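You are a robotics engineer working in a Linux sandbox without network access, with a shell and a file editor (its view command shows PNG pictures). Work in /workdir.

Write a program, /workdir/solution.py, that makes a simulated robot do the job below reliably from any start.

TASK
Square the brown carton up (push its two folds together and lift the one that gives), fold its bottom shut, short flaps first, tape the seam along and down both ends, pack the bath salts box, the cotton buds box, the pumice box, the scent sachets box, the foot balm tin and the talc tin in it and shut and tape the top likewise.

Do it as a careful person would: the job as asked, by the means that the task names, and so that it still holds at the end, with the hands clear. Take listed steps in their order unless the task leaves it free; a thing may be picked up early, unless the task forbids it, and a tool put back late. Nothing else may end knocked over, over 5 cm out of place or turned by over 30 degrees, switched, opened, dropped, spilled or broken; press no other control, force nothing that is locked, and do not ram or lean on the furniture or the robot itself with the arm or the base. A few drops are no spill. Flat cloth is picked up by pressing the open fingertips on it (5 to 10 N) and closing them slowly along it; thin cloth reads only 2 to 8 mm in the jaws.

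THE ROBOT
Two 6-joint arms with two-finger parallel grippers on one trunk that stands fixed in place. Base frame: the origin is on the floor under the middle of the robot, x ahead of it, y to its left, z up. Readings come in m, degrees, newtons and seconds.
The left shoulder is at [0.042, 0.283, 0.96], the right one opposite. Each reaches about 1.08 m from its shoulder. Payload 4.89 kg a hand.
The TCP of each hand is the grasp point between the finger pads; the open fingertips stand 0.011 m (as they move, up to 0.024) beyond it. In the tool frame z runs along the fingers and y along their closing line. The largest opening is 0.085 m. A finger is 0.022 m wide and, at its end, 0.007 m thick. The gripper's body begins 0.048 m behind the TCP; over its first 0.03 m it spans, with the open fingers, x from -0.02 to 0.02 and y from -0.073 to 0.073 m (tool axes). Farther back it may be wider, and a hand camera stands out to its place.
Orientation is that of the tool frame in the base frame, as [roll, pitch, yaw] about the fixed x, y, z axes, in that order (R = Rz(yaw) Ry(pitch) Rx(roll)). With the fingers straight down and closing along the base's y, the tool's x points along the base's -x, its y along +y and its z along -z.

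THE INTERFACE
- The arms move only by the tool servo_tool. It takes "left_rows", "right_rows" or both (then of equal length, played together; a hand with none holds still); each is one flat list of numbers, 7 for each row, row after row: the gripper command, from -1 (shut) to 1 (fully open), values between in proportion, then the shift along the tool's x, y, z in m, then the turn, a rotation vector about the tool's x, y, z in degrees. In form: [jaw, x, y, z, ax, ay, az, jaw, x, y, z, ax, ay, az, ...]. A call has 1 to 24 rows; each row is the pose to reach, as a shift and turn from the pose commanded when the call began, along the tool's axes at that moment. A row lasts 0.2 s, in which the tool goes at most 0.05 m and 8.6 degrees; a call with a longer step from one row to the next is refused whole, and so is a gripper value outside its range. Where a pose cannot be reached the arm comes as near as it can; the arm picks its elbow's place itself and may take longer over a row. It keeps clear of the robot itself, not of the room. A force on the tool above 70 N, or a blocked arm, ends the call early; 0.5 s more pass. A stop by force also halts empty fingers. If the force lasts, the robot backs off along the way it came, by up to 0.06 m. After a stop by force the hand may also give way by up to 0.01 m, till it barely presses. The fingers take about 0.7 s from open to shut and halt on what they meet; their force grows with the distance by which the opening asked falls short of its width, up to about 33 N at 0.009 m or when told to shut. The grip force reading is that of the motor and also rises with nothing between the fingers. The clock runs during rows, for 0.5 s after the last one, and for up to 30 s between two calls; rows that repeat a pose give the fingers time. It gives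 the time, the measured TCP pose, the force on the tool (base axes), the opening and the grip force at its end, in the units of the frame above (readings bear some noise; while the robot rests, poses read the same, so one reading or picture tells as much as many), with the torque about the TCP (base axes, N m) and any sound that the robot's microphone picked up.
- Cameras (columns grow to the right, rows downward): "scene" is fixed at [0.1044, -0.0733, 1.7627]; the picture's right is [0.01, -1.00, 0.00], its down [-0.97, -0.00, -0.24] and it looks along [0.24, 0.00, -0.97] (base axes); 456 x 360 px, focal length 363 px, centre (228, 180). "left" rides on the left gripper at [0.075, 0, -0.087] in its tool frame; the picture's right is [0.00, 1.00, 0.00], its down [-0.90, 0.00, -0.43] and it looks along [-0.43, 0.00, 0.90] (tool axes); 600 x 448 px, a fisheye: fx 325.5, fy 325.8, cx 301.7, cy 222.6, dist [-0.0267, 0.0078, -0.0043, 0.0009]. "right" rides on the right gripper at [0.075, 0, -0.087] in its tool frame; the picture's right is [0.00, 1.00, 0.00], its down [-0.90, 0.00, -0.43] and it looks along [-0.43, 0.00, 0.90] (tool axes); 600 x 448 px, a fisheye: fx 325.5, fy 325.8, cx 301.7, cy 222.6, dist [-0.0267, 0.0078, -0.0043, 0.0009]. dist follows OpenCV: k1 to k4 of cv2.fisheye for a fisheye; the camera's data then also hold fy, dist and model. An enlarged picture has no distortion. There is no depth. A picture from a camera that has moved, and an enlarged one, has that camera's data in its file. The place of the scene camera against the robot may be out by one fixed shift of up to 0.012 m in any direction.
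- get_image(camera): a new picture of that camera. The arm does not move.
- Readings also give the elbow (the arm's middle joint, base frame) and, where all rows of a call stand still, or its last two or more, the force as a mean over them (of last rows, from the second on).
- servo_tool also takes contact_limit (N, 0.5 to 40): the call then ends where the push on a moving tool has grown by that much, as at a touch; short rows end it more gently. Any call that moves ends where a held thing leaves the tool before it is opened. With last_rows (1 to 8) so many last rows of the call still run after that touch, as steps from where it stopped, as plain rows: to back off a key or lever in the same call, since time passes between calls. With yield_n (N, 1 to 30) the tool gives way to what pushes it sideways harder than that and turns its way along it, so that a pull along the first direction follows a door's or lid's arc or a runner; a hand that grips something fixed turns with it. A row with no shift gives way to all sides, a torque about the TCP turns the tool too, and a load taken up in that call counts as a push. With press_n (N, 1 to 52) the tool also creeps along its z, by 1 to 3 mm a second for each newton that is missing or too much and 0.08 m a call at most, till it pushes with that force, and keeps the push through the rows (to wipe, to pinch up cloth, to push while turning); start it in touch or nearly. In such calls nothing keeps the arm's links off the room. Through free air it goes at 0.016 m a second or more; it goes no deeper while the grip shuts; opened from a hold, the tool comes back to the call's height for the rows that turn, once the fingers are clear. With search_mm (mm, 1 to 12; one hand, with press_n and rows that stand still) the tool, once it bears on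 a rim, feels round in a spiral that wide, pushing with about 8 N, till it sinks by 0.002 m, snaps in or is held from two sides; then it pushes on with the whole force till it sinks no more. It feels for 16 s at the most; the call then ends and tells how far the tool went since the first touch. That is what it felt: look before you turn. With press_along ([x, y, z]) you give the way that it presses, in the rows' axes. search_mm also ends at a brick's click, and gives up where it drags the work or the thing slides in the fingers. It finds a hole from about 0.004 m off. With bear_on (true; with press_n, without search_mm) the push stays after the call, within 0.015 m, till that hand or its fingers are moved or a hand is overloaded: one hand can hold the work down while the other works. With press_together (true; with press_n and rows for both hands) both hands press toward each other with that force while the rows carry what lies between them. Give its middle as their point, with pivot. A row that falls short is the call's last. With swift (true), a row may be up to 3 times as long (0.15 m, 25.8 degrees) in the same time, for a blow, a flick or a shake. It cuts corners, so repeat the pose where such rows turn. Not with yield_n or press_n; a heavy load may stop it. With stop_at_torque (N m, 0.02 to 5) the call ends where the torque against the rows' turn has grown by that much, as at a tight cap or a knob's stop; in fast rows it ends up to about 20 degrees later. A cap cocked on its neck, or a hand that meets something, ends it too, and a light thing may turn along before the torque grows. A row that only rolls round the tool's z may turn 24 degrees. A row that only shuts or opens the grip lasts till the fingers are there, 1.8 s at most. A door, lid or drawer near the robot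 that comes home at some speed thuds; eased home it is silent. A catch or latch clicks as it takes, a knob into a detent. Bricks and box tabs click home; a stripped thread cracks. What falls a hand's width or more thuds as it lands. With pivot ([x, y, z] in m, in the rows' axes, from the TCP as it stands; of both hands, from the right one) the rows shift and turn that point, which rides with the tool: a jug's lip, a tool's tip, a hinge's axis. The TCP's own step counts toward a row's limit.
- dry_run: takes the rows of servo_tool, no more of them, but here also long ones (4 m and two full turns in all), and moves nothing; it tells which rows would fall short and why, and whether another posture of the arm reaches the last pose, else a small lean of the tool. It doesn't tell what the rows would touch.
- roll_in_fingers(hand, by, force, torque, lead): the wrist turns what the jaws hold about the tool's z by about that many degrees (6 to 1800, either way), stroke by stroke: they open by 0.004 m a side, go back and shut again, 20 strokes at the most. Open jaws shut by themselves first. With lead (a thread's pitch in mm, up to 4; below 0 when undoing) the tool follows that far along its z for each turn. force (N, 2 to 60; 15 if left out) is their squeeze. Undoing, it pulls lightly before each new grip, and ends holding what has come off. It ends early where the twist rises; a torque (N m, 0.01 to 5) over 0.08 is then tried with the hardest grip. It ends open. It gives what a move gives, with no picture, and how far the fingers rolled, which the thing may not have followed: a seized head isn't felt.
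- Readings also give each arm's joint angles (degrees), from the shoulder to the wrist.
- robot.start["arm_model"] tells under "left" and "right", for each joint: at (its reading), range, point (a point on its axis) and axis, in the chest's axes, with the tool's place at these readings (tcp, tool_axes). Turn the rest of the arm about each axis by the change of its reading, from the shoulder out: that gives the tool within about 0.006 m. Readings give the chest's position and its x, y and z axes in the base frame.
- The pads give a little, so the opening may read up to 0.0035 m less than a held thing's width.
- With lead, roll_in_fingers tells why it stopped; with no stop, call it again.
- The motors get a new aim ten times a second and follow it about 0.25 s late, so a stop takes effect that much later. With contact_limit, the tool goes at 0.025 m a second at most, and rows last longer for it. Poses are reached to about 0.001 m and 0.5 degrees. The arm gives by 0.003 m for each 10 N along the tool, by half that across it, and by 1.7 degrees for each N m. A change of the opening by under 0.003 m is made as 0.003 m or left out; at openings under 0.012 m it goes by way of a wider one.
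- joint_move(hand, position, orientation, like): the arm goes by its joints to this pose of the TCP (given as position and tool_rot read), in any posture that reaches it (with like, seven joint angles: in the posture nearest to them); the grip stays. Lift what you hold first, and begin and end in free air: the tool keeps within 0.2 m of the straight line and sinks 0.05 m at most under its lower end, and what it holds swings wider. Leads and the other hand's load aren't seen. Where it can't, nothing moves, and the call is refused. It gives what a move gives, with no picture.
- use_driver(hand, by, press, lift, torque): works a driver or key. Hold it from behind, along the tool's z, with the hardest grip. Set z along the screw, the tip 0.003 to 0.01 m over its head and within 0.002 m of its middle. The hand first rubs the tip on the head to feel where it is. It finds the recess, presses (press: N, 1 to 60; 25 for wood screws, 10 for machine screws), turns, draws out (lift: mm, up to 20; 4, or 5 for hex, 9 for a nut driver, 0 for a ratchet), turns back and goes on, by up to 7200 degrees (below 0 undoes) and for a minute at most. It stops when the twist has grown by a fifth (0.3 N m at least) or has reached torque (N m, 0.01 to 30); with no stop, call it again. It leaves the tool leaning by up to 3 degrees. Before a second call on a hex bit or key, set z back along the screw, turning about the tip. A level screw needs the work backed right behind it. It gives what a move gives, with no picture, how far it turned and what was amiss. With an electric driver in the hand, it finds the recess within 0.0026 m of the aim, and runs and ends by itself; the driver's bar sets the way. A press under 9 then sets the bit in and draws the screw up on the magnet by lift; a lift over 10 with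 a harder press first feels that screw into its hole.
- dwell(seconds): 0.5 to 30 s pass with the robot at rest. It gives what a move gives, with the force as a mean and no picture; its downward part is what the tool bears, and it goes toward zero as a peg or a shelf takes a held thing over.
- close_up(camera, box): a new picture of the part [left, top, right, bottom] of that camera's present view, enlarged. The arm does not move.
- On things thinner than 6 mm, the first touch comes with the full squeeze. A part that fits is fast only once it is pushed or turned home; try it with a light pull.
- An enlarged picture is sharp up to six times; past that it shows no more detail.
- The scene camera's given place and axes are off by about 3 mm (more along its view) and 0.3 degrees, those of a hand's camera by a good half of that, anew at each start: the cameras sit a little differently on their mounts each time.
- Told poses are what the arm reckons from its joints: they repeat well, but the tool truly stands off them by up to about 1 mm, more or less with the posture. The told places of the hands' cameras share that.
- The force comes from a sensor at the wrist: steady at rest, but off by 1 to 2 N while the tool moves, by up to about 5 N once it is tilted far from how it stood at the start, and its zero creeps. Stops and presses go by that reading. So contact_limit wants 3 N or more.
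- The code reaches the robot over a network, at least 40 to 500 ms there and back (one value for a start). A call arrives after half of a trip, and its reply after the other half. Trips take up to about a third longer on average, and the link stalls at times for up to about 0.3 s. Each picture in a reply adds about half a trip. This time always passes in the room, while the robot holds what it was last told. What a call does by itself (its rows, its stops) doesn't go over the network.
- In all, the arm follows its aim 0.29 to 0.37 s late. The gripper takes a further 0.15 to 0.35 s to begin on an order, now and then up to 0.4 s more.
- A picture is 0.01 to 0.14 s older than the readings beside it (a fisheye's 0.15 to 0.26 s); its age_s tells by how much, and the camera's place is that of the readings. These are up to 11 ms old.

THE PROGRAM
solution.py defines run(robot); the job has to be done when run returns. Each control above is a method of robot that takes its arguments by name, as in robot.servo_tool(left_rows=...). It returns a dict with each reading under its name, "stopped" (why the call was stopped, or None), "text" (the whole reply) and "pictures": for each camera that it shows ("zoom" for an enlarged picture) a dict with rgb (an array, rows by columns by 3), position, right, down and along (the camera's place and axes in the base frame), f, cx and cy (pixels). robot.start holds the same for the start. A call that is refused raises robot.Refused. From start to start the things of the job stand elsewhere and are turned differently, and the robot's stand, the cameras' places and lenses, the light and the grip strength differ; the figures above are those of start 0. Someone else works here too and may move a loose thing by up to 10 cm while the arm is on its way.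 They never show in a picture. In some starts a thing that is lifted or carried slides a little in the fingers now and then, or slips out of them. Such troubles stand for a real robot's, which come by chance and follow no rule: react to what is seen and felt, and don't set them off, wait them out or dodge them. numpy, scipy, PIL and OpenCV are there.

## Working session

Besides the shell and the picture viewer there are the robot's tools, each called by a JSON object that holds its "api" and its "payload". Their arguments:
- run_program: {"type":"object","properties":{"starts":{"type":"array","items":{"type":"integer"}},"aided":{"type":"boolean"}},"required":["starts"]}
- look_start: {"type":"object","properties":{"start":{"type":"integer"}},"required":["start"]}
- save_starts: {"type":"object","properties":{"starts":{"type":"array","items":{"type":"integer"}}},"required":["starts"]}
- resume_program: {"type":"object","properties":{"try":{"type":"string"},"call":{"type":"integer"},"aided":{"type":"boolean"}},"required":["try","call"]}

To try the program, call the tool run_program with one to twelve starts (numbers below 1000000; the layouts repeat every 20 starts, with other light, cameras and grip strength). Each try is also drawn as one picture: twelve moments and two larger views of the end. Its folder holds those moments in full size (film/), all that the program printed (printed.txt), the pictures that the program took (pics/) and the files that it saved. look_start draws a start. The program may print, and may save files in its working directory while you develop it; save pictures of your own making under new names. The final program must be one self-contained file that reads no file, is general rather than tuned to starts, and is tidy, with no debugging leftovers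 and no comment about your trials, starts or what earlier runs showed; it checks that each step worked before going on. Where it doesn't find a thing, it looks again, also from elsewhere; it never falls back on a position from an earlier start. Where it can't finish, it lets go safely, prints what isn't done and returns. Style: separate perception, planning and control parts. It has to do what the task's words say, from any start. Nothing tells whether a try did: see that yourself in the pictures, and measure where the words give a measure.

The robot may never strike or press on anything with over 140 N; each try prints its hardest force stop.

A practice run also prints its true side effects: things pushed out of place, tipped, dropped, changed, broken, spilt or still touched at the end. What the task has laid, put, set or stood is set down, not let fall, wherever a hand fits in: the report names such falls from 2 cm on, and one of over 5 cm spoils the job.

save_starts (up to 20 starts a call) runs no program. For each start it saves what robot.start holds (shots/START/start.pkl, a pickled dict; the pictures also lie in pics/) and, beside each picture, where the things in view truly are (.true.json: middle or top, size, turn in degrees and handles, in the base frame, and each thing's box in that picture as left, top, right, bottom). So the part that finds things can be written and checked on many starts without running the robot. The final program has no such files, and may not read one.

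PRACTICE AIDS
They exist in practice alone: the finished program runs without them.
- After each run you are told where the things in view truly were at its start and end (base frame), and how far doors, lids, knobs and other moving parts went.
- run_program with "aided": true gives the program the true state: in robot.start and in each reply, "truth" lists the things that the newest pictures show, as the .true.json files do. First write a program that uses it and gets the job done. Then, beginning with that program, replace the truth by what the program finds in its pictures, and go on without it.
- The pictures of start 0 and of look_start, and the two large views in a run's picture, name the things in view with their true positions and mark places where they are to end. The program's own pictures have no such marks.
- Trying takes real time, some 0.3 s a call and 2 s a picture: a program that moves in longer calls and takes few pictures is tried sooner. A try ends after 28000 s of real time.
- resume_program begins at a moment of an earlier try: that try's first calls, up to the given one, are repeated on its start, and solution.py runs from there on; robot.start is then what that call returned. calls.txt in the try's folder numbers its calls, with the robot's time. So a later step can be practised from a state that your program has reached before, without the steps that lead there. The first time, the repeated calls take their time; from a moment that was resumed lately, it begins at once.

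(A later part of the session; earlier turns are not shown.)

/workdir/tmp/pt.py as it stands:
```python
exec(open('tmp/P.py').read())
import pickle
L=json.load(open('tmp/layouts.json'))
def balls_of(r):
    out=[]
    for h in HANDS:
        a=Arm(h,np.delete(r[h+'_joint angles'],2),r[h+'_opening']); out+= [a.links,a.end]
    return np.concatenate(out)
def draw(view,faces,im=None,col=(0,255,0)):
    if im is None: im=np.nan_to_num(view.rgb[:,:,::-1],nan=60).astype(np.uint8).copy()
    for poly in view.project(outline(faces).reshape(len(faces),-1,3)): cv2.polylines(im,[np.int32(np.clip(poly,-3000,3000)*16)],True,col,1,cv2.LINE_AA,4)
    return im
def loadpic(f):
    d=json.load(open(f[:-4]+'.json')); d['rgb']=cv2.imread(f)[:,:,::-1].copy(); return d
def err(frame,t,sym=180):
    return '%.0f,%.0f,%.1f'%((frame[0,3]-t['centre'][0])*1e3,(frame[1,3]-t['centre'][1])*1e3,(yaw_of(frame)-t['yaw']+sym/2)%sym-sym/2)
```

{"api": "run_program", "payload": {"starts": [108,109,110,111,112,113,114,115,116,117,118,119]}}

```text
start 108: the program ran to its end; ended at 1063 s after 421 calls; force stops 0; side effects: none; picture: runs/071_start108/film.png
truly, at the start (base frame, m): brown carton middle [0.445, 0.26, 0.75], turned -90.0 degrees; bath salts box middle [0.56, -0.175, 0.766], turned -90.0 degrees; brown carton inside top [0.4, 0.26, 0.826], turned -90.0 degrees; cotton buds box middle [0.586, -0.091, 0.764], turned -16.0 degrees; pumice box middle [0.441, -0.165, 0.762], turned -19.0 degrees; scent sachets box middle [0.443, -0.041, 0.763], turned 87.0 degrees; foot balm tin middle [0.336, -0.14, 0.763], turned -166.0 degrees; talc tin middle [0.319, -0.063, 0.767], turned 115.0 degrees; red tape gun middle [0.457, 0.522, 0.777], turned -2.0 degrees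; carton leaflet middle [0.745, 0.04, 0.873], turned -92.0 degrees; brown carton left top flap middle [0.53, 0.295, 0.756], turned to 0.0 degrees (shut 90.0, open 0.0); brown carton left wall middle [0.445, 0.295, 0.756], turned to 2.0 degrees (shut 90.0, open 0.0); brown carton back top flap middle [0.534, 0.11, 0.759], turned to 0.0 degrees (shut 90.0, open 0.0); brown carton front top flap middle [0.534, 0.26, 0.75], turned to 0.0 degrees (shut 90.0, open 0.0); brown carton back wall middle [0.445, 0.11, 0.759], turned to 178.0 degrees (shut 90.0, open 0.0); brown carton left bottom flap middle [0.36, 0.295, 0.756], turned to 0.0 degrees (shut 90.0, open 0.0)
truly, at the end (base frame, m): brown carton middle [0.561, 0.23, 0.8], turned -104.0 degrees
truly, parts that move: brown carton left top flap turns from 90 (shut) to 0 (open) degrees: 0 at the start, 0 to 108.8 on the way, 89.9 at the end; brown carton left wall turns from 90 (shut) to 0 (open) degrees: 2 at the start, 2 to 127.6 on the way, 87.4 at the end; brown carton back top flap turns from 90 (shut) to 0 (open) degrees: 0 at the start, -2.1 to 90.3 on the way, 90.2 at the end; brown carton front top flap turns from 90 (shut) to 0 (open) degrees: 0 at the start, 0 to 90.3 on the way, 90.2 at the end; brown carton back wall turns from 90 (shut) to 0 (open) degrees: 178 at the start, 52.4 to 178 on the way, 92.6 at the end; brown carton left bottom flap turns from 90 (shut) to 0 (open) degrees: 0 at the start, 0 to 135.8 on the way, 89.7 at the end; brown carton right bottom flap turns from 90 (shut) to 0 (open) degrees: -0 at the start, -0 to 145.9 on the way, 89.7 at the end; brown carton right top flap turns from 90 (shut) to 0 (open) degrees: -0 at the start, -0 to 109.6 on the way, 89.9 at the end

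start 109: the program ran to its end; ended at 1311 s after 477 calls; force stops 0; side effects: none; picture: runs/071_start109/film.png
truly, at the start (base frame, m): brown carton middle [0.445, 0.31, 0.75], turned -90.0 degrees; bath salts box middle [0.593, -0.14, 0.766], turned -94.0 degrees; brown carton inside top [0.4, 0.31, 0.826], turned -90.0 degrees; cotton buds box middle [0.553, 0.015, 0.764], turned 14.0 degrees; pumice box middle [0.503, -0.125, 0.762], turned 130.0 degrees; scent sachets box middle [0.457, 0.002, 0.763], turned -81.0 degrees; foot balm tin middle [0.368, -0.151, 0.763], turned 144.0 degrees; talc tin middle [0.296, -0.069, 0.767], turned -173.0 degrees; red tape gun middle [0.457, 0.572, 0.777], turned -2.0 degrees; brown carton left top flap middle [0.53, 0.345, 0.756], turned to 0.0 degrees (shut 90.0, open 0.0); brown carton front top flap middle [0.534, 0.31, 0.75], turned to 0.0 degrees (shut 90.0, open 0.0); brown carton left wall middle [0.445, 0.345, 0.756], turned to 2.0 degrees (shut 90.0, open 0.0); carton leaflet middle [0.763, 0.105, 0.873], turned -97.0 degrees; brown carton right top flap middle [0.53, 0.125, 0.752], turned to -0.0 degrees (shut 90.0, open 0.0); brown carton right wall middle [0.445, 0.125, 0.752], turned to 2.0 degrees (shut 90.0, open 0.0); brown carton left bottom flap middle [0.36, 0.345, 0.756], turned to 0.0 degrees (shut 90.0, open 0.0)
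truly, at the end (base frame, m): brown carton middle [0.524, 0.088, 0.8], turned -121.0 degrees
truly, parts that move: brown carton left top flap turns from 90 (shut) to 0 (open) degrees: 0 at the start, 0 to 109.1 on the way, 89.9 at the end; brown carton front top flap turns from 90 (shut) to 0 (open) degrees: 0 at the start, -0.3 to 90.3 on the way, 90.3 at the end; brown carton left wall turns from 90 (shut) to 0 (open) degrees: 2 at the start, 2 to 127.1 on the way, 87.5 at the end; brown carton right top flap turns from 90 (shut) to 0 (open) degrees: -0 at the start, -0 to 106.7 on the way, 89.9 at the end; brown carton right wall turns from 90 (shut) to 0 (open) degrees: 2 at the start, 2 to 127.1 on the way, 87.5 at the end; brown carton left bottom flap turns from 90 (shut) to 0 (open) degrees: 0 at the start, 0 to 141 on the way, 89.7 at the end; brown carton front bottom flap turns from 90 (shut) to 0 (open) degrees: 0 at the start, -0.4 to 90.3 on the way, 90 at the end; brown carton right bottom flap turns from 90 (shut) to 0 (open) degrees: -0 at the start, -0 to 137.1 on the way, 89.7 at the end

start 110: the program ran to its end; ended at 1261 s after 505 calls; force stops 0; side effects: none; picture: runs/071_start110/film.png
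truly, at the start (base frame, m): bath salts box middle [0.473, -0.216, 0.766], turned -43.0 degrees; brown carton inside top [0.674, 0.177, 0.826], turned -135.0 degrees; cotton buds box middle [0.556, -0.163, 0.764], turned -135.0 degrees; pumice box middle [0.406, -0.171, 0.762], turned -135.0 degrees; scent sachets box middle [0.489, -0.104, 0.763], turned -135.0 degrees; foot balm tin middle [0.348, -0.113, 0.763], turned -65.0 degrees; talc tin middle [0.367, -0.025, 0.767], turned -127.0 degrees; carton leaflet middle [0.794, -0.25, 0.873], turned -132.0 degrees; brown carton left bottom flap middle [0.67, 0.231, 0.756], turned to 0.0 degrees (shut 90.0, open 0.0); brown carton front bottom flap middle [0.643, 0.209, 0.75], turned to 0.0 degrees (shut 90.0, open 0.0); brown carton right top flap middle [0.633, -0.045, 0.752], turned to -0.0 degrees (shut 90.0, open 0.0); brown carton back top flap middle [0.661, -0.023, 0.759], turned to 0.0 degrees (shut 90.0, open 0.0); brown carton back bottom flap middle [0.536, 0.103, 0.759], turned to 0.0 degrees (shut 90.0, open 0.0); brown carton left wall middle [0.73, 0.17, 0.756], turned to 2.0 degrees (shut 90.0, open 0.0); brown carton right wall middle [0.573, 0.015, 0.752], turned to 2.0 degrees (shut 90.0, open 0.0); brown carton right bottom flap middle [0.514, 0.076, 0.752], turned to -0.0 degrees (shut 90.0, open 0.0)
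truly, at the end (base frame, m): brown carton middle [0.734, 0.047, 0.8], turned -126.0 degrees
truly, parts that move: brown carton left bottom flap turns from 90 (shut) to 0 (open) degrees: 0 at the start, 0 to 135.7 on the way, 89.7 at the end; brown carton front bottom flap turns from 90 (shut) to 0 (open) degrees: 0 at the start, 0 to 90.3 on the way, 90 at the end; brown carton right top flap turns from 90 (shut) to 0 (open) degrees: -0 at the start, -0 to 108.4 on the way, 90 at the end; brown carton back top flap turns from 90 (shut) to 0 (open) degrees: 0 at the start, 0 to 90.3 on the way, 90.2 at the end; brown carton back bottom flap turns from 90 (shut) to 0 (open) degrees: 0 at the start, 0 to 90.3 on the way, 90 at the end; brown carton left wall turns from 90 (shut) to 0 (open) degrees: 2 at the start, 2 to 127.4 on the way, 89.6 at the end; brown carton right wall turns from 90 (shut) to 0 (open) degrees: 2 at the start, 2 to 90.3 on the way, 89.6 at the end; brown carton right bottom flap turns from 90 (shut) to 0 (open) degrees: -0 at the start, -0 to 144.7 on the way, 89.7 at the end

start 111: the program ran to its end; ended at 1327 s after 500 calls; force stops 0; side effects: none; picture: runs/071_start111/film.png
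truly, at the start (base frame, m): brown carton middle [0.493, 0.252, 0.75], turned -90.0 degrees; bath salts box middle [0.611, -0.182, 0.766], turned -90.0 degrees; brown carton inside top [0.448, 0.252, 0.826], turned -90.0 degrees; cotton buds box middle [0.642, -0.088, 0.764], turned -172.0 degrees; pumice box middle [0.544, -0.204, 0.762], turned 79.0 degrees; scent sachets box middle [0.51, -0.075, 0.763], turned -90.0 degrees; foot balm tin middle [0.439, -0.196, 0.763], turned -57.0 degrees; talc tin middle [0.415, -0.046, 0.767], turned 51.0 degrees; red tape gun middle [0.503, 0.514, 0.777], turned -2.0 degrees; brown carton left top flap middle [0.578, 0.288, 0.756], turned to 0.0 degrees (shut 90.0, open 0.0); brown carton left wall middle [0.493, 0.287, 0.756], turned to 2.0 degrees (shut 90.0, open 0.0); brown carton front top flap middle [0.582, 0.253, 0.75], turned to 0.0 degrees (shut 90.0, open 0.0); brown carton right wall middle [0.494, 0.067, 0.752], turned to 2.0 degrees (shut 90.0, open 0.0); brown carton right top flap middle [0.579, 0.068, 0.752], turned to -0.0 degrees (shut 90.0, open 0.0); brown carton left bottom flap middle [0.408, 0.287, 0.756], turned to 0.0 degrees (shut 90.0, open 0.0); brown carton back wall middle [0.494, 0.102, 0.759], turned to 178.0 degrees (shut 90.0, open 0.0)
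truly, at the end (base frame, m): brown carton middle [0.535, 0.06, 0.8], turned -130.0 degrees
truly, parts that move: brown carton left top flap turns from 90 (shut) to 0 (open) degrees: 0 at the start, 0 to 108.1 on the way, 89.9 at the end; brown carton left wall turns from 90 (shut) to 0 (open) degrees: 2 at the start, 2 to 127.4 on the way, 87.5 at the end; brown carton front top flap turns from 90 (shut) to 0 (open) degrees: 0 at the start, -0.6 to 90.3 on the way, 90.2 at the end; brown carton right wall turns from 90 (shut) to 0 (open) degrees: 2 at the start, 2 to 127.4 on the way, 87.5 at the end; brown carton right top flap turns from 90 (shut) to 0 (open) degrees: -0 at the start, -0 to 108.1 on the way, 89.9 at the end; brown carton left bottom flap turns from 90 (shut) to 0 (open) degrees: 0 at the start, 0 to 138.5 on the way, 89.7 at the end; brown carton back wall turns from 90 (shut) to 0 (open) degrees: 178 at the start, 52.6 to 178 on the way, 92.5 at the end; brown carton front bottom flap turns from 90 (shut) to 0 (open) degrees: 0 at the start, -0.1 to 90.3 on the way, 90 at the end

start 112: the program ran to its end; ended at 1160 s after 467 calls; force stops 0; side effects: none; picture: runs/071_start112/film.png
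truly, at the start (base frame, m): brown carton middle [0.395, 0.26, 0.75], turned -90.0 degrees; bath salts box middle [0.492, -0.158, 0.766], turned 6.0 degrees; brown carton inside top [0.35, 0.26, 0.826], turned -90.0 degrees; cotton buds box middle [0.542, -0.045, 0.764], turned 117.0 degrees; pumice box middle [0.41, -0.175, 0.762], turned -90.0 degrees; scent sachets box middle [0.431, -0.065, 0.763], turned -176.0 degrees; foot balm tin middle [0.26, -0.204, 0.763], turned -101.0 degrees; talc tin middle [0.266, -0.063, 0.767], turned 35.0 degrees; carton leaflet middle [0.736, 0.058, 0.873], turned -88.0 degrees; red tape gun middle [0.406, 0.522, 0.777], turned -2.0 degrees; brown carton left top flap middle [0.48, 0.295, 0.756], turned to 0.0 degrees (shut 90.0, open 0.0); brown carton front top flap middle [0.484, 0.26, 0.75], turned to 0.0 degrees (shut 90.0, open 0.0); brown carton right top flap middle [0.48, 0.075, 0.752], turned to -0.0 degrees (shut 90.0, open 0.0); brown carton back top flap middle [0.484, 0.11, 0.759], turned to 0.0 degrees (shut 90.0, open 0.0); brown carton left wall middle [0.395, 0.295, 0.756], turned to 2.0 degrees (shut 90.0, open 0.0); brown carton right wall middle [0.395, 0.075, 0.752], turned to 2.0 degrees (shut 90.0, open 0.0)
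truly, at the end (base frame, m): brown carton middle [0.501, 0.078, 0.8], turned -119.0 degrees
truly, parts that move: brown carton left top flap turns from 90 (shut) to 0 (open) degrees: 0 at the start, 0 to 108.1 on the way, 89.9 at the end; brown carton front top flap turns from 90 (shut) to 0 (open) degrees: 0 at the start, 0 to 90.3 on the way, 90.2 at the end; brown carton right top flap turns from 90 (shut) to 0 (open) degrees: -0 at the start, -0 to 108.2 on the way, 89.9 at the end; brown carton back top flap turns from 90 (shut) to 0 (open) degrees: 0 at the start, -1 to 90.3 on the way, 90.2 at the end; brown carton left wall turns from 90 (shut) to 0 (open) degrees: 2 at the start, 2 to 127.1 on the way, 90.6 at the end; brown carton right wall turns from 90 (shut) to 0 (open) degrees: 2 at the start, 2 to 127.1 on the way, 90.6 at the end; brown carton left bottom flap turns from 90 (shut) to 0 (open) degrees: 0 at the start, 0 to 138.6 on the way, 89.7 at the end; brown carton front bottom flap turns from 90 (shut) to 0 (open) degrees: 0 at the start, 0 to 90.3 on the way, 90 at the end

start 113: the program ran to its end; ended at 1620 s after 626 calls; force stops 0; side effects: none; picture: runs/071_start113/film.png
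truly, at the start (base frame, m): brown carton middle [0.38, 0.204, 0.75], turned -90.0 degrees; bath salts box middle [0.477, -0.196, 0.766], turned 2.0 degrees; brown carton inside top [0.335, 0.203, 0.826], turned -90.0 degrees; cotton buds box middle [0.446, -0.107, 0.764], turned -89.0 degrees; pumice box middle [0.374, -0.2, 0.762], turned -170.0 degrees; scent sachets box middle [0.316, -0.116, 0.763], turned -53.0 degrees; foot balm tin middle [0.352, -0.272, 0.763], turned 174.0 degrees; talc tin middle [0.233, -0.154, 0.767], turned -117.0 degrees; carton leaflet middle [0.727, 0.012, 0.873], turned -85.0 degrees; brown carton left top flap middle [0.464, 0.239, 0.756], turned to 0.0 degrees (shut 90.0, open 0.0); brown carton front top flap middle [0.468, 0.204, 0.75], turned to 0.0 degrees (shut 90.0, open 0.0); brown carton right top flap middle [0.465, 0.019, 0.752], turned to -0.0 degrees (shut 90.0, open 0.0); red tape gun middle [0.39, 0.465, 0.777], turned -2.0 degrees; brown carton back top flap middle [0.469, 0.054, 0.759], turned to 0.0 degrees (shut 90.0, open 0.0); brown carton right wall middle [0.38, 0.018, 0.752], turned to 2.0 degrees (shut 90.0, open 0.0); brown carton left wall middle [0.379, 0.239, 0.756], turned to 2.0 degrees (shut 90.0, open 0.0)
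truly, at the end (base frame, m): brown carton middle [0.485, 0.102, 0.8], turned -120.0 degrees
truly, parts that move: brown carton left top flap turns from 90 (shut) to 0 (open) degrees: 0 at the start, 0 to 108.3 on the way, 89.9 at the end; brown carton front top flap turns from 90 (shut) to 0 (open) degrees: 0 at the start, -1.9 to 90.3 on the way, 90.2 at the end; brown carton right top flap turns from 90 (shut) to 0 (open) degrees: -0 at the start, -0 to 108 on the way, 89.9 at the end; brown carton back top flap turns from 90 (shut) to 0 (open) degrees: 0 at the start, -0.1 to 90.3 on the way, 90.2 at the end; brown carton right wall turns from 90 (shut) to 0 (open) degrees: 2 at the start, 2 to 127.1 on the way, 89.8 at the end; brown carton left wall turns from 90 (shut) to 0 (open) degrees: 2 at the start, 2 to 127.1 on the way, 89.8 at the end; brown carton left bottom flap turns from 90 (shut) to 0 (open) degrees: 0 at the start, 0 to 143.9 on the way, 89.7 at the end; brown carton front bottom flap turns from 90 (shut) to 0 (open) degrees: 0 at the start, 0 to 90.3 on the way, 90 at the end

start 114: the program ran to its end; ended at 1032 s after 403 calls; force stops 0; side effects: none; picture: runs/071_start114/film.png
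truly, at the start (base frame, m): bath salts box middle [0.484, -0.237, 0.766], turned -135.0 degrees; brown carton inside top [0.679, 0.183, 0.826], turned -135.0 degrees; cotton buds box middle [0.586, -0.158, 0.764], turned 136.0 degrees; pumice box middle [0.38, -0.137, 0.762], turned -161.0 degrees; scent sachets box middle [0.498, -0.125, 0.763], turned -33.0 degrees; foot balm tin middle [0.299, -0.06, 0.763], turned -42.0 degrees; talc tin middle [0.41, 0.014, 0.767], turned 100.0 degrees; carton leaflet middle [0.775, -0.267, 0.873], turned -137.0 degrees; brown carton left bottom flap middle [0.675, 0.237, 0.756], turned to 0.0 degrees (shut 90.0, open 0.0); brown carton front bottom flap middle [0.648, 0.215, 0.75], turned to 0.0 degrees (shut 90.0, open 0.0); brown carton left wall middle [0.736, 0.177, 0.756], turned to 2.0 degrees (shut 90.0, open 0.0); brown carton right top flap middle [0.64, -0.039, 0.752], turned to -0.0 degrees (shut 90.0, open 0.0); red tape gun middle [0.904, 0.329, 0.777], turned -47.0 degrees; brown carton back top flap middle [0.667, -0.017, 0.759], turned to 0.0 degrees (shut 90.0, open 0.0); brown carton left top flap middle [0.796, 0.117, 0.756], turned to 0.0 degrees (shut 90.0, open 0.0); packing board middle [0.672, 0.099, 0.744], turned -135.0 degrees
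truly, at the end (base frame, m): brown carton middle [0.736, 0.052, 0.8], turned -128.0 degrees
truly, parts that move: brown carton left bottom flap turns from 90 (shut) to 0 (open) degrees: 0 at the start, 0 to 140 on the way, 89.7 at the end; brown carton front bottom flap turns from 90 (shut) to 0 (open) degrees: 0 at the start, 0 to 90.3 on the way, 90 at the end; brown carton left wall turns from 90 (shut) to 0 (open) degrees: 2 at the start, 2 to 127.2 on the way, 87.9 at the end; brown carton right top flap turns from 90 (shut) to 0 (open) degrees: -0 at the start, -0 to 106.4 on the way, 89.9 at the end; brown carton back top flap turns from 90 (shut) to 0 (open) degrees: 0 at the start, 0 to 90.3 on the way, 90.2 at the end; brown carton left top flap turns from 90 (shut) to 0 (open) degrees: 0 at the start, 0 to 108.8 on the way, 89.9 at the end; brown carton right wall turns from 90 (shut) to 0 (open) degrees: 2 at the start, 2 to 89.9 on the way, 87.9 at the end; brown carton back wall turns from 90 (shut) to 0 (open) degrees: 178 at the start, 52.8 to 178 on the way, 92.1 at the end

start 115: the program ran to its end; ended at 1144 s after 439 calls; force stops 0; side effects: none; picture: runs/071_start115/film.png
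truly, at the start (base frame, m): bath salts box middle [0.316, -0.203, 0.766], turned 95.0 degrees; brown carton inside top [0.4, 0.11, 0.826], turned -90.0 degrees; cotton buds box middle [0.594, -0.311, 0.764], turned 116.0 degrees; pumice box middle [0.434, -0.359, 0.762], turned -159.0 degrees; scent sachets box middle [0.46, -0.217, 0.763], turned -90.0 degrees; foot balm tin middle [0.3, -0.351, 0.763], turned 150.0 degrees; talc tin middle [0.393, -0.258, 0.767], turned 65.0 degrees; brown carton left top flap middle [0.53, 0.145, 0.756], turned to 0.0 degrees (shut 90.0, open 0.0); brown carton front top flap middle [0.534, 0.11, 0.75], turned to 0.0 degrees (shut 90.0, open 0.0); brown carton left wall middle [0.445, 0.145, 0.756], turned to 2.0 degrees (shut 90.0, open 0.0); packing board middle [0.455, 0.045, 0.744], turned -90.0 degrees; brown carton left bottom flap middle [0.36, 0.145, 0.756], turned to 0.0 degrees (shut 90.0, open 0.0); brown carton back top flap middle [0.534, -0.04, 0.759], turned to 0.0 degrees (shut 90.0, open 0.0); brown carton front bottom flap middle [0.356, 0.11, 0.75], turned to 0.0 degrees (shut 90.0, open 0.0); red tape gun middle [0.457, 0.372, 0.777], turned -2.0 degrees; brown carton back wall middle [0.445, -0.04, 0.759], turned to 178.0 degrees (shut 90.0, open 0.0)
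truly, at the end (base frame, m): brown carton middle [0.494, 0.1, 0.8], turned -111.0 degrees
truly, parts that move: brown carton left top flap turns from 90 (shut) to 0 (open) degrees: 0 at the start, 0 to 108.9 on the way, 89.9 at the end; brown carton front top flap turns from 90 (shut) to 0 (open) degrees: 0 at the start, 0 to 90.3 on the way, 90.2 at the end; brown carton left wall turns from 90 (shut) to 0 (open) degrees: 2 at the start, 2 to 127 on the way, 89.7 at the end; brown carton left bottom flap turns from 90 (shut) to 0 (open) degrees: 0 at the start, 0 to 145.1 on the way, 89.7 at the end; brown carton back top flap turns from 90 (shut) to 0 (open) degrees: 0 at the start, -0.3 to 90.3 on the way, 90.2 at the end; brown carton front bottom flap turns from 90 (shut) to 0 (open) degrees: 0 at the start, 0 to 90.3 on the way, 90 at the end; brown carton back wall turns from 90 (shut) to 0 (open) degrees: 178 at the start, 53 to 178 on the way, 90.3 at the end; brown carton right top flap turns from 90 (shut) to 0 (open) degrees: -0 at the start, -0 to 109.8 on the way, 89.9 at the end

start 116: the program ran to its end; ended at 1060 s after 421 calls; force stops 0; side effects: none; picture: runs/071_start116/film.png
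truly, at the start (base frame, m): bath salts box middle [0.66, -0.175, 0.766], turned -90.0 degrees; brown carton inside top [0.5, 0.26, 0.826], turned -90.0 degrees; cotton buds box middle [0.685, -0.077, 0.764], turned -73.0 degrees; pumice box middle [0.56, -0.175, 0.762], turned -90.0 degrees; scent sachets box middle [0.588, -0.065, 0.763], turned -7.0 degrees; foot balm tin middle [0.459, -0.216, 0.763], turned -90.0 degrees; talc tin middle [0.506, -0.083, 0.767], turned -66.0 degrees; brown carton left top flap middle [0.63, 0.295, 0.756], turned to 0.0 degrees (shut 90.0, open 0.0); brown carton front top flap middle [0.634, 0.26, 0.75], turned to 0.0 degrees (shut 90.0, open 0.0); brown carton left wall middle [0.545, 0.295, 0.756], turned to 2.0 degrees (shut 90.0, open 0.0); red tape gun middle [0.557, 0.522, 0.777], turned -2.0 degrees; packing board middle [0.555, 0.195, 0.744], turned -90.0 degrees; brown carton left bottom flap middle [0.46, 0.295, 0.756], turned to 0.0 degrees (shut 90.0, open 0.0); brown carton front bottom flap middle [0.456, 0.26, 0.75], turned to 0.0 degrees (shut 90.0, open 0.0); brown carton back top flap middle [0.634, 0.11, 0.759], turned to 0.0 degrees (shut 90.0, open 0.0); brown carton back wall middle [0.545, 0.11, 0.759], turned to 178.0 degrees (shut 90.0, open 0.0)
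truly, at the end (base frame, m): brown carton middle [0.567, 0.217, 0.8], turned -112.0 degrees
truly, parts that move: brown carton left top flap turns from 90 (shut) to 0 (open) degrees: 0 at the start, 0 to 107.5 on the way, 89.9 at the end; brown carton front top flap turns from 90 (shut) to 0 (open) degrees: 0 at the start, -0.3 to 90.3 on the way, 90.2 at the end; brown carton left wall turns from 90 (shut) to 0 (open) degrees: 2 at the start, 2 to 126.8 on the way, 87.6 at the end; brown carton left bottom flap turns from 90 (shut) to 0 (open) degrees: 0 at the start, 0 to 138.4 on the way, 89.7 at the end; brown carton front bottom flap turns from 90 (shut) to 0 (open) degrees: 0 at the start, 0 to 90.3 on the way, 90 at the end; brown carton back top flap turns from 90 (shut) to 0 (open) degrees: 0 at the start, -0.7 to 90.3 on the way, 90.2 at the end; brown carton back wall turns from 90 (shut) to 0 (open) degrees: 178 at the start, 53.2 to 178 on the way, 92.4 at the end; brown carton right top flap turns from 90 (shut) to 0 (open) degrees: -0 at the start, -0 to 108.5 on the way, 89.9 at the end

start 117: the program ran to its end; ended at 1127 s after 426 calls; force stops 0; side effects: none; picture: runs/071_start117/film.png
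truly, at the start (base frame, m): bath salts box middle [0.566, -0.267, 0.766], turned 124.0 degrees; brown carton inside top [0.387, 0.152, 0.826], turned -90.0 degrees; cotton buds box middle [0.545, -0.172, 0.764], turned -90.0 degrees; pumice box middle [0.385, -0.298, 0.762], turned -94.0 degrees; scent sachets box middle [0.442, -0.152, 0.763], turned -113.0 degrees; foot balm tin middle [0.368, -0.16, 0.763], turned 90.0 degrees; talc tin middle [0.292, -0.188, 0.767], turned 49.0 degrees; carton leaflet middle [0.775, -0.09, 0.873], turned -88.0 degrees; brown carton left top flap middle [0.517, 0.187, 0.756], turned to 0.0 degrees (shut 90.0, open 0.0); brown carton front top flap middle [0.521, 0.152, 0.75], turned to 0.0 degrees (shut 90.0, open 0.0); brown carton left wall middle [0.432, 0.187, 0.756], turned to 2.0 degrees (shut 90.0, open 0.0); brown carton back top flap middle [0.52, 0.002, 0.759], turned to 0.0 degrees (shut 90.0, open 0.0); packing board middle [0.442, 0.087, 0.744], turned -90.0 degrees; brown carton right top flap middle [0.516, -0.033, 0.752], turned to -0.0 degrees (shut 90.0, open 0.0); brown carton back wall middle [0.431, 0.002, 0.759], turned to 178.0 degrees (shut 90.0, open 0.0); red tape gun middle [0.445, 0.414, 0.777], turned -2.0 degrees
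truly, at the end (base frame, m): brown carton middle [0.539, 0.093, 0.8], turned -122.0 degrees
truly, parts that move: brown carton left top flap turns from 90 (shut) to 0 (open) degrees: 0 at the start, 0 to 107.8 on the way, 89.9 at the end; brown carton front top flap turns from 90 (shut) to 0 (open) degrees: 0 at the start, 0 to 90.3 on the way, 90.3 at the end; brown carton left wall turns from 90 (shut) to 0 (open) degrees: 2 at the start, 2 to 127.4 on the way, 88.2 at the end; brown carton back top flap turns from 90 (shut) to 0 (open) degrees: 0 at the start, -0.9 to 90.3 on the way, 90.2 at the end; brown carton right top flap turns from 90 (shut) to 0 (open) degrees: -0 at the start, -0 to 107.7 on the way, 90 at the end; brown carton back wall turns from 90 (shut) to 0 (open) degrees: 178 at the start, 52.6 to 178 on the way, 91.8 at the end; brown carton right wall turns from 90 (shut) to 0 (open) degrees: 2 at the start, 2 to 127.4 on the way, 88.2 at the end; brown carton right bottom flap turns from 90 (shut) to 0 (open) degrees: -0 at the start, -0 to 139.4 on the way, 89.7 at the end

start 118: the program ran to its end; ended at 1144 s after 422 calls; force stops 0; side effects: none; picture: runs/071_start118/film.png
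truly, at the start (base frame, m): bath salts box middle [0.568, -0.317, 0.766], turned 114.0 degrees; brown carton inside top [0.39, 0.106, 0.826], turned -90.0 degrees; cotton buds box middle [0.571, -0.223, 0.764], turned 168.0 degrees; pumice box middle [0.418, -0.344, 0.762], turned 86.0 degrees; scent sachets box middle [0.447, -0.222, 0.763], turned -90.0 degrees; foot balm tin middle [0.378, -0.263, 0.763], turned -21.0 degrees; talc tin middle [0.284, -0.227, 0.767], turned 139.0 degrees; brown carton left top flap middle [0.519, 0.14, 0.756], turned to 0.0 degrees (shut 90.0, open 0.0); brown carton front top flap middle [0.523, 0.105, 0.75], turned to 0.0 degrees (shut 90.0, open 0.0); brown carton left wall middle [0.434, 0.141, 0.756], turned to 2.0 degrees (shut 90.0, open 0.0); brown carton back top flap middle [0.522, -0.045, 0.759], turned to 0.0 degrees (shut 90.0, open 0.0); packing board middle [0.444, 0.04, 0.744], turned -90.0 degrees; brown carton back wall middle [0.433, -0.044, 0.759], turned to 178.0 degrees (shut 90.0, open 0.0); brown carton left bottom flap middle [0.349, 0.141, 0.756], turned to 0.0 degrees (shut 90.0, open 0.0); brown carton right top flap middle [0.518, -0.08, 0.752], turned to -0.0 degrees (shut 90.0, open 0.0); brown carton front bottom flap middle [0.345, 0.106, 0.75], turned to 0.0 degrees (shut 90.0, open 0.0)
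truly, at the end (base frame, m): brown carton middle [0.514, 0.097, 0.8], turned -113.0 degrees
truly, parts that move: brown carton left top flap turns from 90 (shut) to 0 (open) degrees: 0 at the start, 0 to 108.1 on the way, 89.9 at the end; brown carton front top flap turns from 90 (shut) to 0 (open) degrees: 0 at the start, -0.4 to 90.3 on the way, 90.3 at the end; brown carton left wall turns from 90 (shut) to 0 (open) degrees: 2 at the start, 2 to 127 on the way, 87.4 at the end; brown carton back top flap turns from 90 (shut) to 0 (open) degrees: 0 at the start, -1.2 to 90.3 on the way, 90.2 at the end; brown carton back wall turns from 90 (shut) to 0 (open) degrees: 178 at the start, 53 to 178 on the way, 92.6 at the end; brown carton left bottom flap turns from 90 (shut) to 0 (open) degrees: 0 at the start, 0 to 140.8 on the way, 89.7 at the end; brown carton right top flap turns from 90 (shut) to 0 (open) degrees: -0 at the start, -0 to 108.1 on the way, 89.9 at the end; brown carton front bottom flap turns from 90 (shut) to 0 (open) degrees: 0 at the start, 0 to 90.3 on the way, 90 at the end

start 119: the program ran to its end; ended at 1050 s after 407 calls; force stops 0; side effects: none; picture: runs/071_start119/film.png
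truly, at the start (base frame, m): bath salts box middle [0.51, -0.275, 0.766], turned -90.0 degrees; brown carton inside top [0.35, 0.16, 0.826], turned -90.0 degrees; cotton buds box middle [0.51, -0.163, 0.764], turned -90.0 degrees; pumice box middle [0.41, -0.275, 0.762], turned -90.0 degrees; scent sachets box middle [0.41, -0.167, 0.763], turned -90.0 degrees; foot balm tin middle [0.248, -0.246, 0.763], turned -33.0 degrees; talc tin middle [0.316, -0.146, 0.767], turned 169.0 degrees; brown carton left top flap middle [0.48, 0.195, 0.756], turned to 0.0 degrees (shut 90.0, open 0.0); brown carton front top flap middle [0.484, 0.16, 0.75], turned to 0.0 degrees (shut 90.0, open 0.0); brown carton left wall middle [0.395, 0.195, 0.756], turned to 2.0 degrees (shut 90.0, open 0.0); carton leaflet middle [0.708, -0.06, 0.873], turned -87.0 degrees; brown carton back top flap middle [0.484, 0.01, 0.759], turned to 0.0 degrees (shut 90.0, open 0.0); packing board middle [0.405, 0.095, 0.744], turned -90.0 degrees; red tape gun middle [0.407, 0.422, 0.777], turned -2.0 degrees; brown carton right top flap middle [0.48, -0.025, 0.752], turned to -0.0 degrees (shut 90.0, open 0.0); brown carton back wall middle [0.395, 0.01, 0.759], turned to 178.0 degrees (shut 90.0, open 0.0)
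truly, at the end (base frame, m): brown carton middle [0.504, 0.106, 0.8], turned -112.0 degrees
truly, parts that move: brown carton left top flap turns from 90 (shut) to 0 (open) degrees: 0 at the start, 0 to 109.6 on the way, 89.9 at the end; brown carton front top flap turns from 90 (shut) to 0 (open) degrees: 0 at the start, -0.1 to 90.3 on the way, 90.2 at the end; brown carton left wall turns from 90 (shut) to 0 (open) degrees: 2 at the start, 2 to 127.2 on the way, 87.4 at the end; brown carton back top flap turns from 90 (shut) to 0 (open) degrees: 0 at the start, -0.6 to 90.3 on the way, 90.2 at the end; brown carton right top flap turns from 90 (shut) to 0 (open) degrees: -0 at the start, -0 to 108 on the way, 89.9 at the end; brown carton back wall turns from 90 (shut) to 0 (open) degrees: 178 at the start, 52.8 to 178 on the way, 92.6 at the end; brown carton left bottom flap turns from 90 (shut) to 0 (open) degrees: 0 at the start, 0 to 139.3 on the way, 89.7 at the end; brown carton right wall turns from 90 (shut) to 0 (open) degrees: 2 at the start, 2 to 127.2 on the way, 87.4 at the end
```

```bash
cd /workdir; for d in runs/071_*; do echo "$d: $(cat $d/printed.txt | tr '\n' ' ')"; done; cat tmp/ends2.py; timeout 570 python3 tmp/ends2.py 071
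```

```text
runs/071_start108: 
runs/071_start109: 
runs/071_start110: 
runs/071_start111: 
runs/071_start112: 
runs/071_start113: 
runs/071_start114: 
runs/071_start115: 
runs/071_start116: 
runs/071_start117: 
runs/071_start118: 
runs/071_start119: 
# unfolded tape views from the pictures of any run (clean builds too)
import sys
exec(open('tmp/pt.py').read())
from multiprocessing import Pool
def one(d):
    fs=sorted(glob.glob(d+'/pics/*.png')); cams=[f.split('_')[-1][:-4] for f in fs]
    def handle(f):
        im=cv2.imread(f)[20:200,285:320].astype(int); return np.mean((im[...,2]>1.6*im[...,1]+5))>0.9
    tiles=[];CS=[]
    for i in range(len(fs)-4):
        if cams[i:i+5]==['left','left','right','left','right'] and handle(fs[i]) and not handle(fs[i+1]):
            vs=[View(loadpic(f)) for f in fs[i+1:i+5]]
            a,b=vs[2].origin,vs[3].origin
            p=np.mean([v.origin+v.axes[:,2]*(0.8-v.origin[2])/v.axes[2,2] for v in vs[:2]],0)
            place,=densest(vs,BROWN,pose((p[0],p[1],0.87)),(0.15,0.15),0.15)
            yaw=np.degrees(np.arctan2(*(b-a)[1::-1]))
            best=best_of(*(find_carton(vs,Carton(place[0],place[1],yaw,0,*st),True) for st in ((0,(90,90),(90,90)),(180,(0,0),(90,90)))))
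            CS.append((d,fs[i+1:i+5],tuple(best.thing)))
            c=best.thing; m=c.mouth()
            s,y=np.meshgrid(np.linspace(-.22,.22,440),np.linspace(-.05,.05,100))
            e=HALF_LENGTH+CARD; P=np.stack([np.clip(s,-e,e),y,CARD-np.maximum(np.abs(s)-e,0)],-1); tile=np.zeros((100,440,3),np.uint8)
            for view in vs[2:]:
                side=np.sign((view.origin-m[:3,3])@m[:3,0]); col=np.nan_to_num(view.colours(apply(m,P))); k=(s*side>=0); tile[k]=np.clip(col[k],0,255)[:,::-1]
            for x in (57,107,333,383): cv2.line(tile,(x,92),(x,100),(255,255,255),1)
            cv2.putText(tile,'%s #%s s%.2f %s'%(d.split('start')[-1],fs[i+1].split('/')[-1][:3],best.support,np.round(tape_seen(vs,c),2)),(3,12),0,0.4,(255,255,255),1); tiles.append(tile)
    pickle.dump(CS,open(d+'/faces.pkl','wb'))
    return tiles
ds=sum([sorted(glob.glob('runs/%s*'%a)) for a in sys.argv[1:]],[])
with Pool(2) as p: T=sum(p.map(one,ds),[])
while len(T)%4: T.append(0*T[0])
cv2.imwrite('tmp/m2.png',np.vstack([np.hstack(T[i:i+4]) for i in range(0,len(T),4)]))
```

View /workdir/tmp/m2.png

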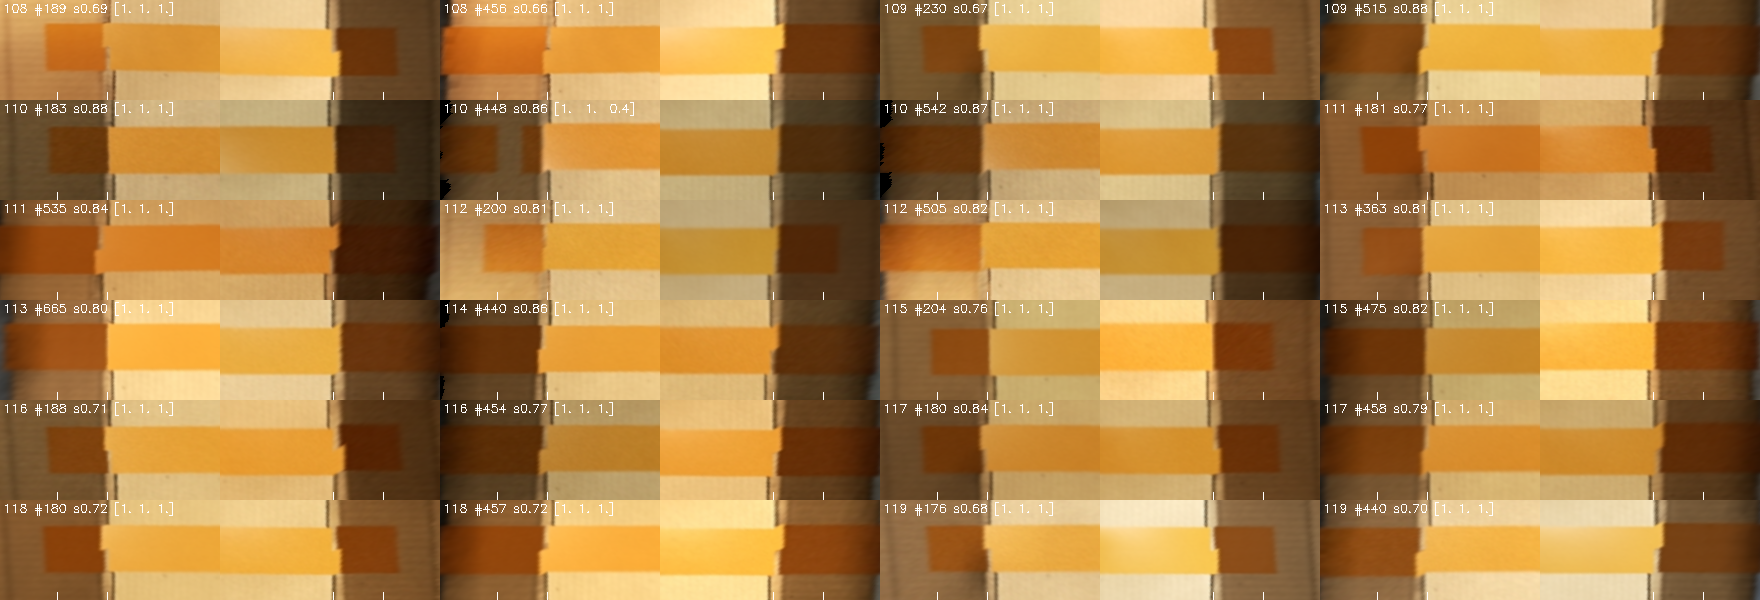

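```bash
cd /workdir && cat tmp/mont.py; cat tmp/tl.py; ls runs/071_start114/pics | grep png | sed -n 25,60p | tr '\n' ' '; ls runs/071_start114/film; python3 - <<'EOF'
import cv2,glob,numpy as np
T=[]
for d in sorted(glob.glob('/workdir/runs/071_*')):
    im=cv2.imread(d+'/film.png')[600:1000,66:573]; im=cv2.resize(im,None,fx=.8,fy=.8,interpolation=cv2.INTER_AREA)
    cv2.putText(im,d[-3:],(5,20),0,0.7,(255,255,255),2); T.append(im)
cv2.imwrite('/workdir/tmp/m3.png',np.vstack([np.hstack(T[i:i+4]) for i in range(0,12,4)]))
EOF
```

```text
import sys,glob,cv2,numpy as np
d,a,b=sys.argv[1],int(sys.argv[2]),int(sys.argv[3]); w=int(sys.argv[4]) if len(sys.argv)>4 else 250
fs=[f for f in sorted(glob.glob('runs/%s/pics/*.png'%d)) if a<=int(f.split('/')[-1].split('_')[0])<=b]
t=[]
for f in fs:
    im=cv2.resize(cv2.imread(f),(w,w*3//4),interpolation=cv2.INTER_AREA); cv2.putText(im,f.split('/')[-1][:-4],(2,12),0,0.45,(0,255,255),1); t.append(im)
n=2000//w
while len(t)%n: t.append(0*t[0])
cv2.imwrite('tmp/m2.png',np.vstack([np.hstack(t[i:i+n]) for i in range(0,len(t),n)])); print(len(fs))
import sys
L=[l.split() for l in open('runs/%s/calls.txt'%sys.argv[1]) if l[0].isdigit()]
prev=0;out=[]
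for l in L:
    n,t,k=int(l[0]),float(l[1]),l[3]
    if int(sys.argv[2])<=n<=int(sys.argv[3]): out.append('%d*'%n if k=='get_image' else '%d:%.1f'%(n,t-prev))
    prev=t
print(' '.join(out))
077_left.png 078_right.png 095_left.png 096_right.png 101_left.png 104_left.png 106_left.png 111_left.png 118_left.png 119_scene.png 120_left.png 121_right.png 169_left.png 179_left.png 180_right.png 182_left.png 183_right.png 186_left.png 188_left.png 193_scene.png 194_left.png 195_right.png 204_left.png 205_right.png 209_scene.png 210_left.png 211_right.png 219_left.png 220_right.png 224_left.png 230_scene.png 231_left.png 232_right.png 241_left.png 249_scene.png 250_left.png 00_0s.png
01_38s.png
02_94s.png
03_149s.png
04_231s.png
05_354s.png
06_471s.png
07_587s.png
08_673s.png
09_751s.png
10_876s.png
11_1032s.png
```

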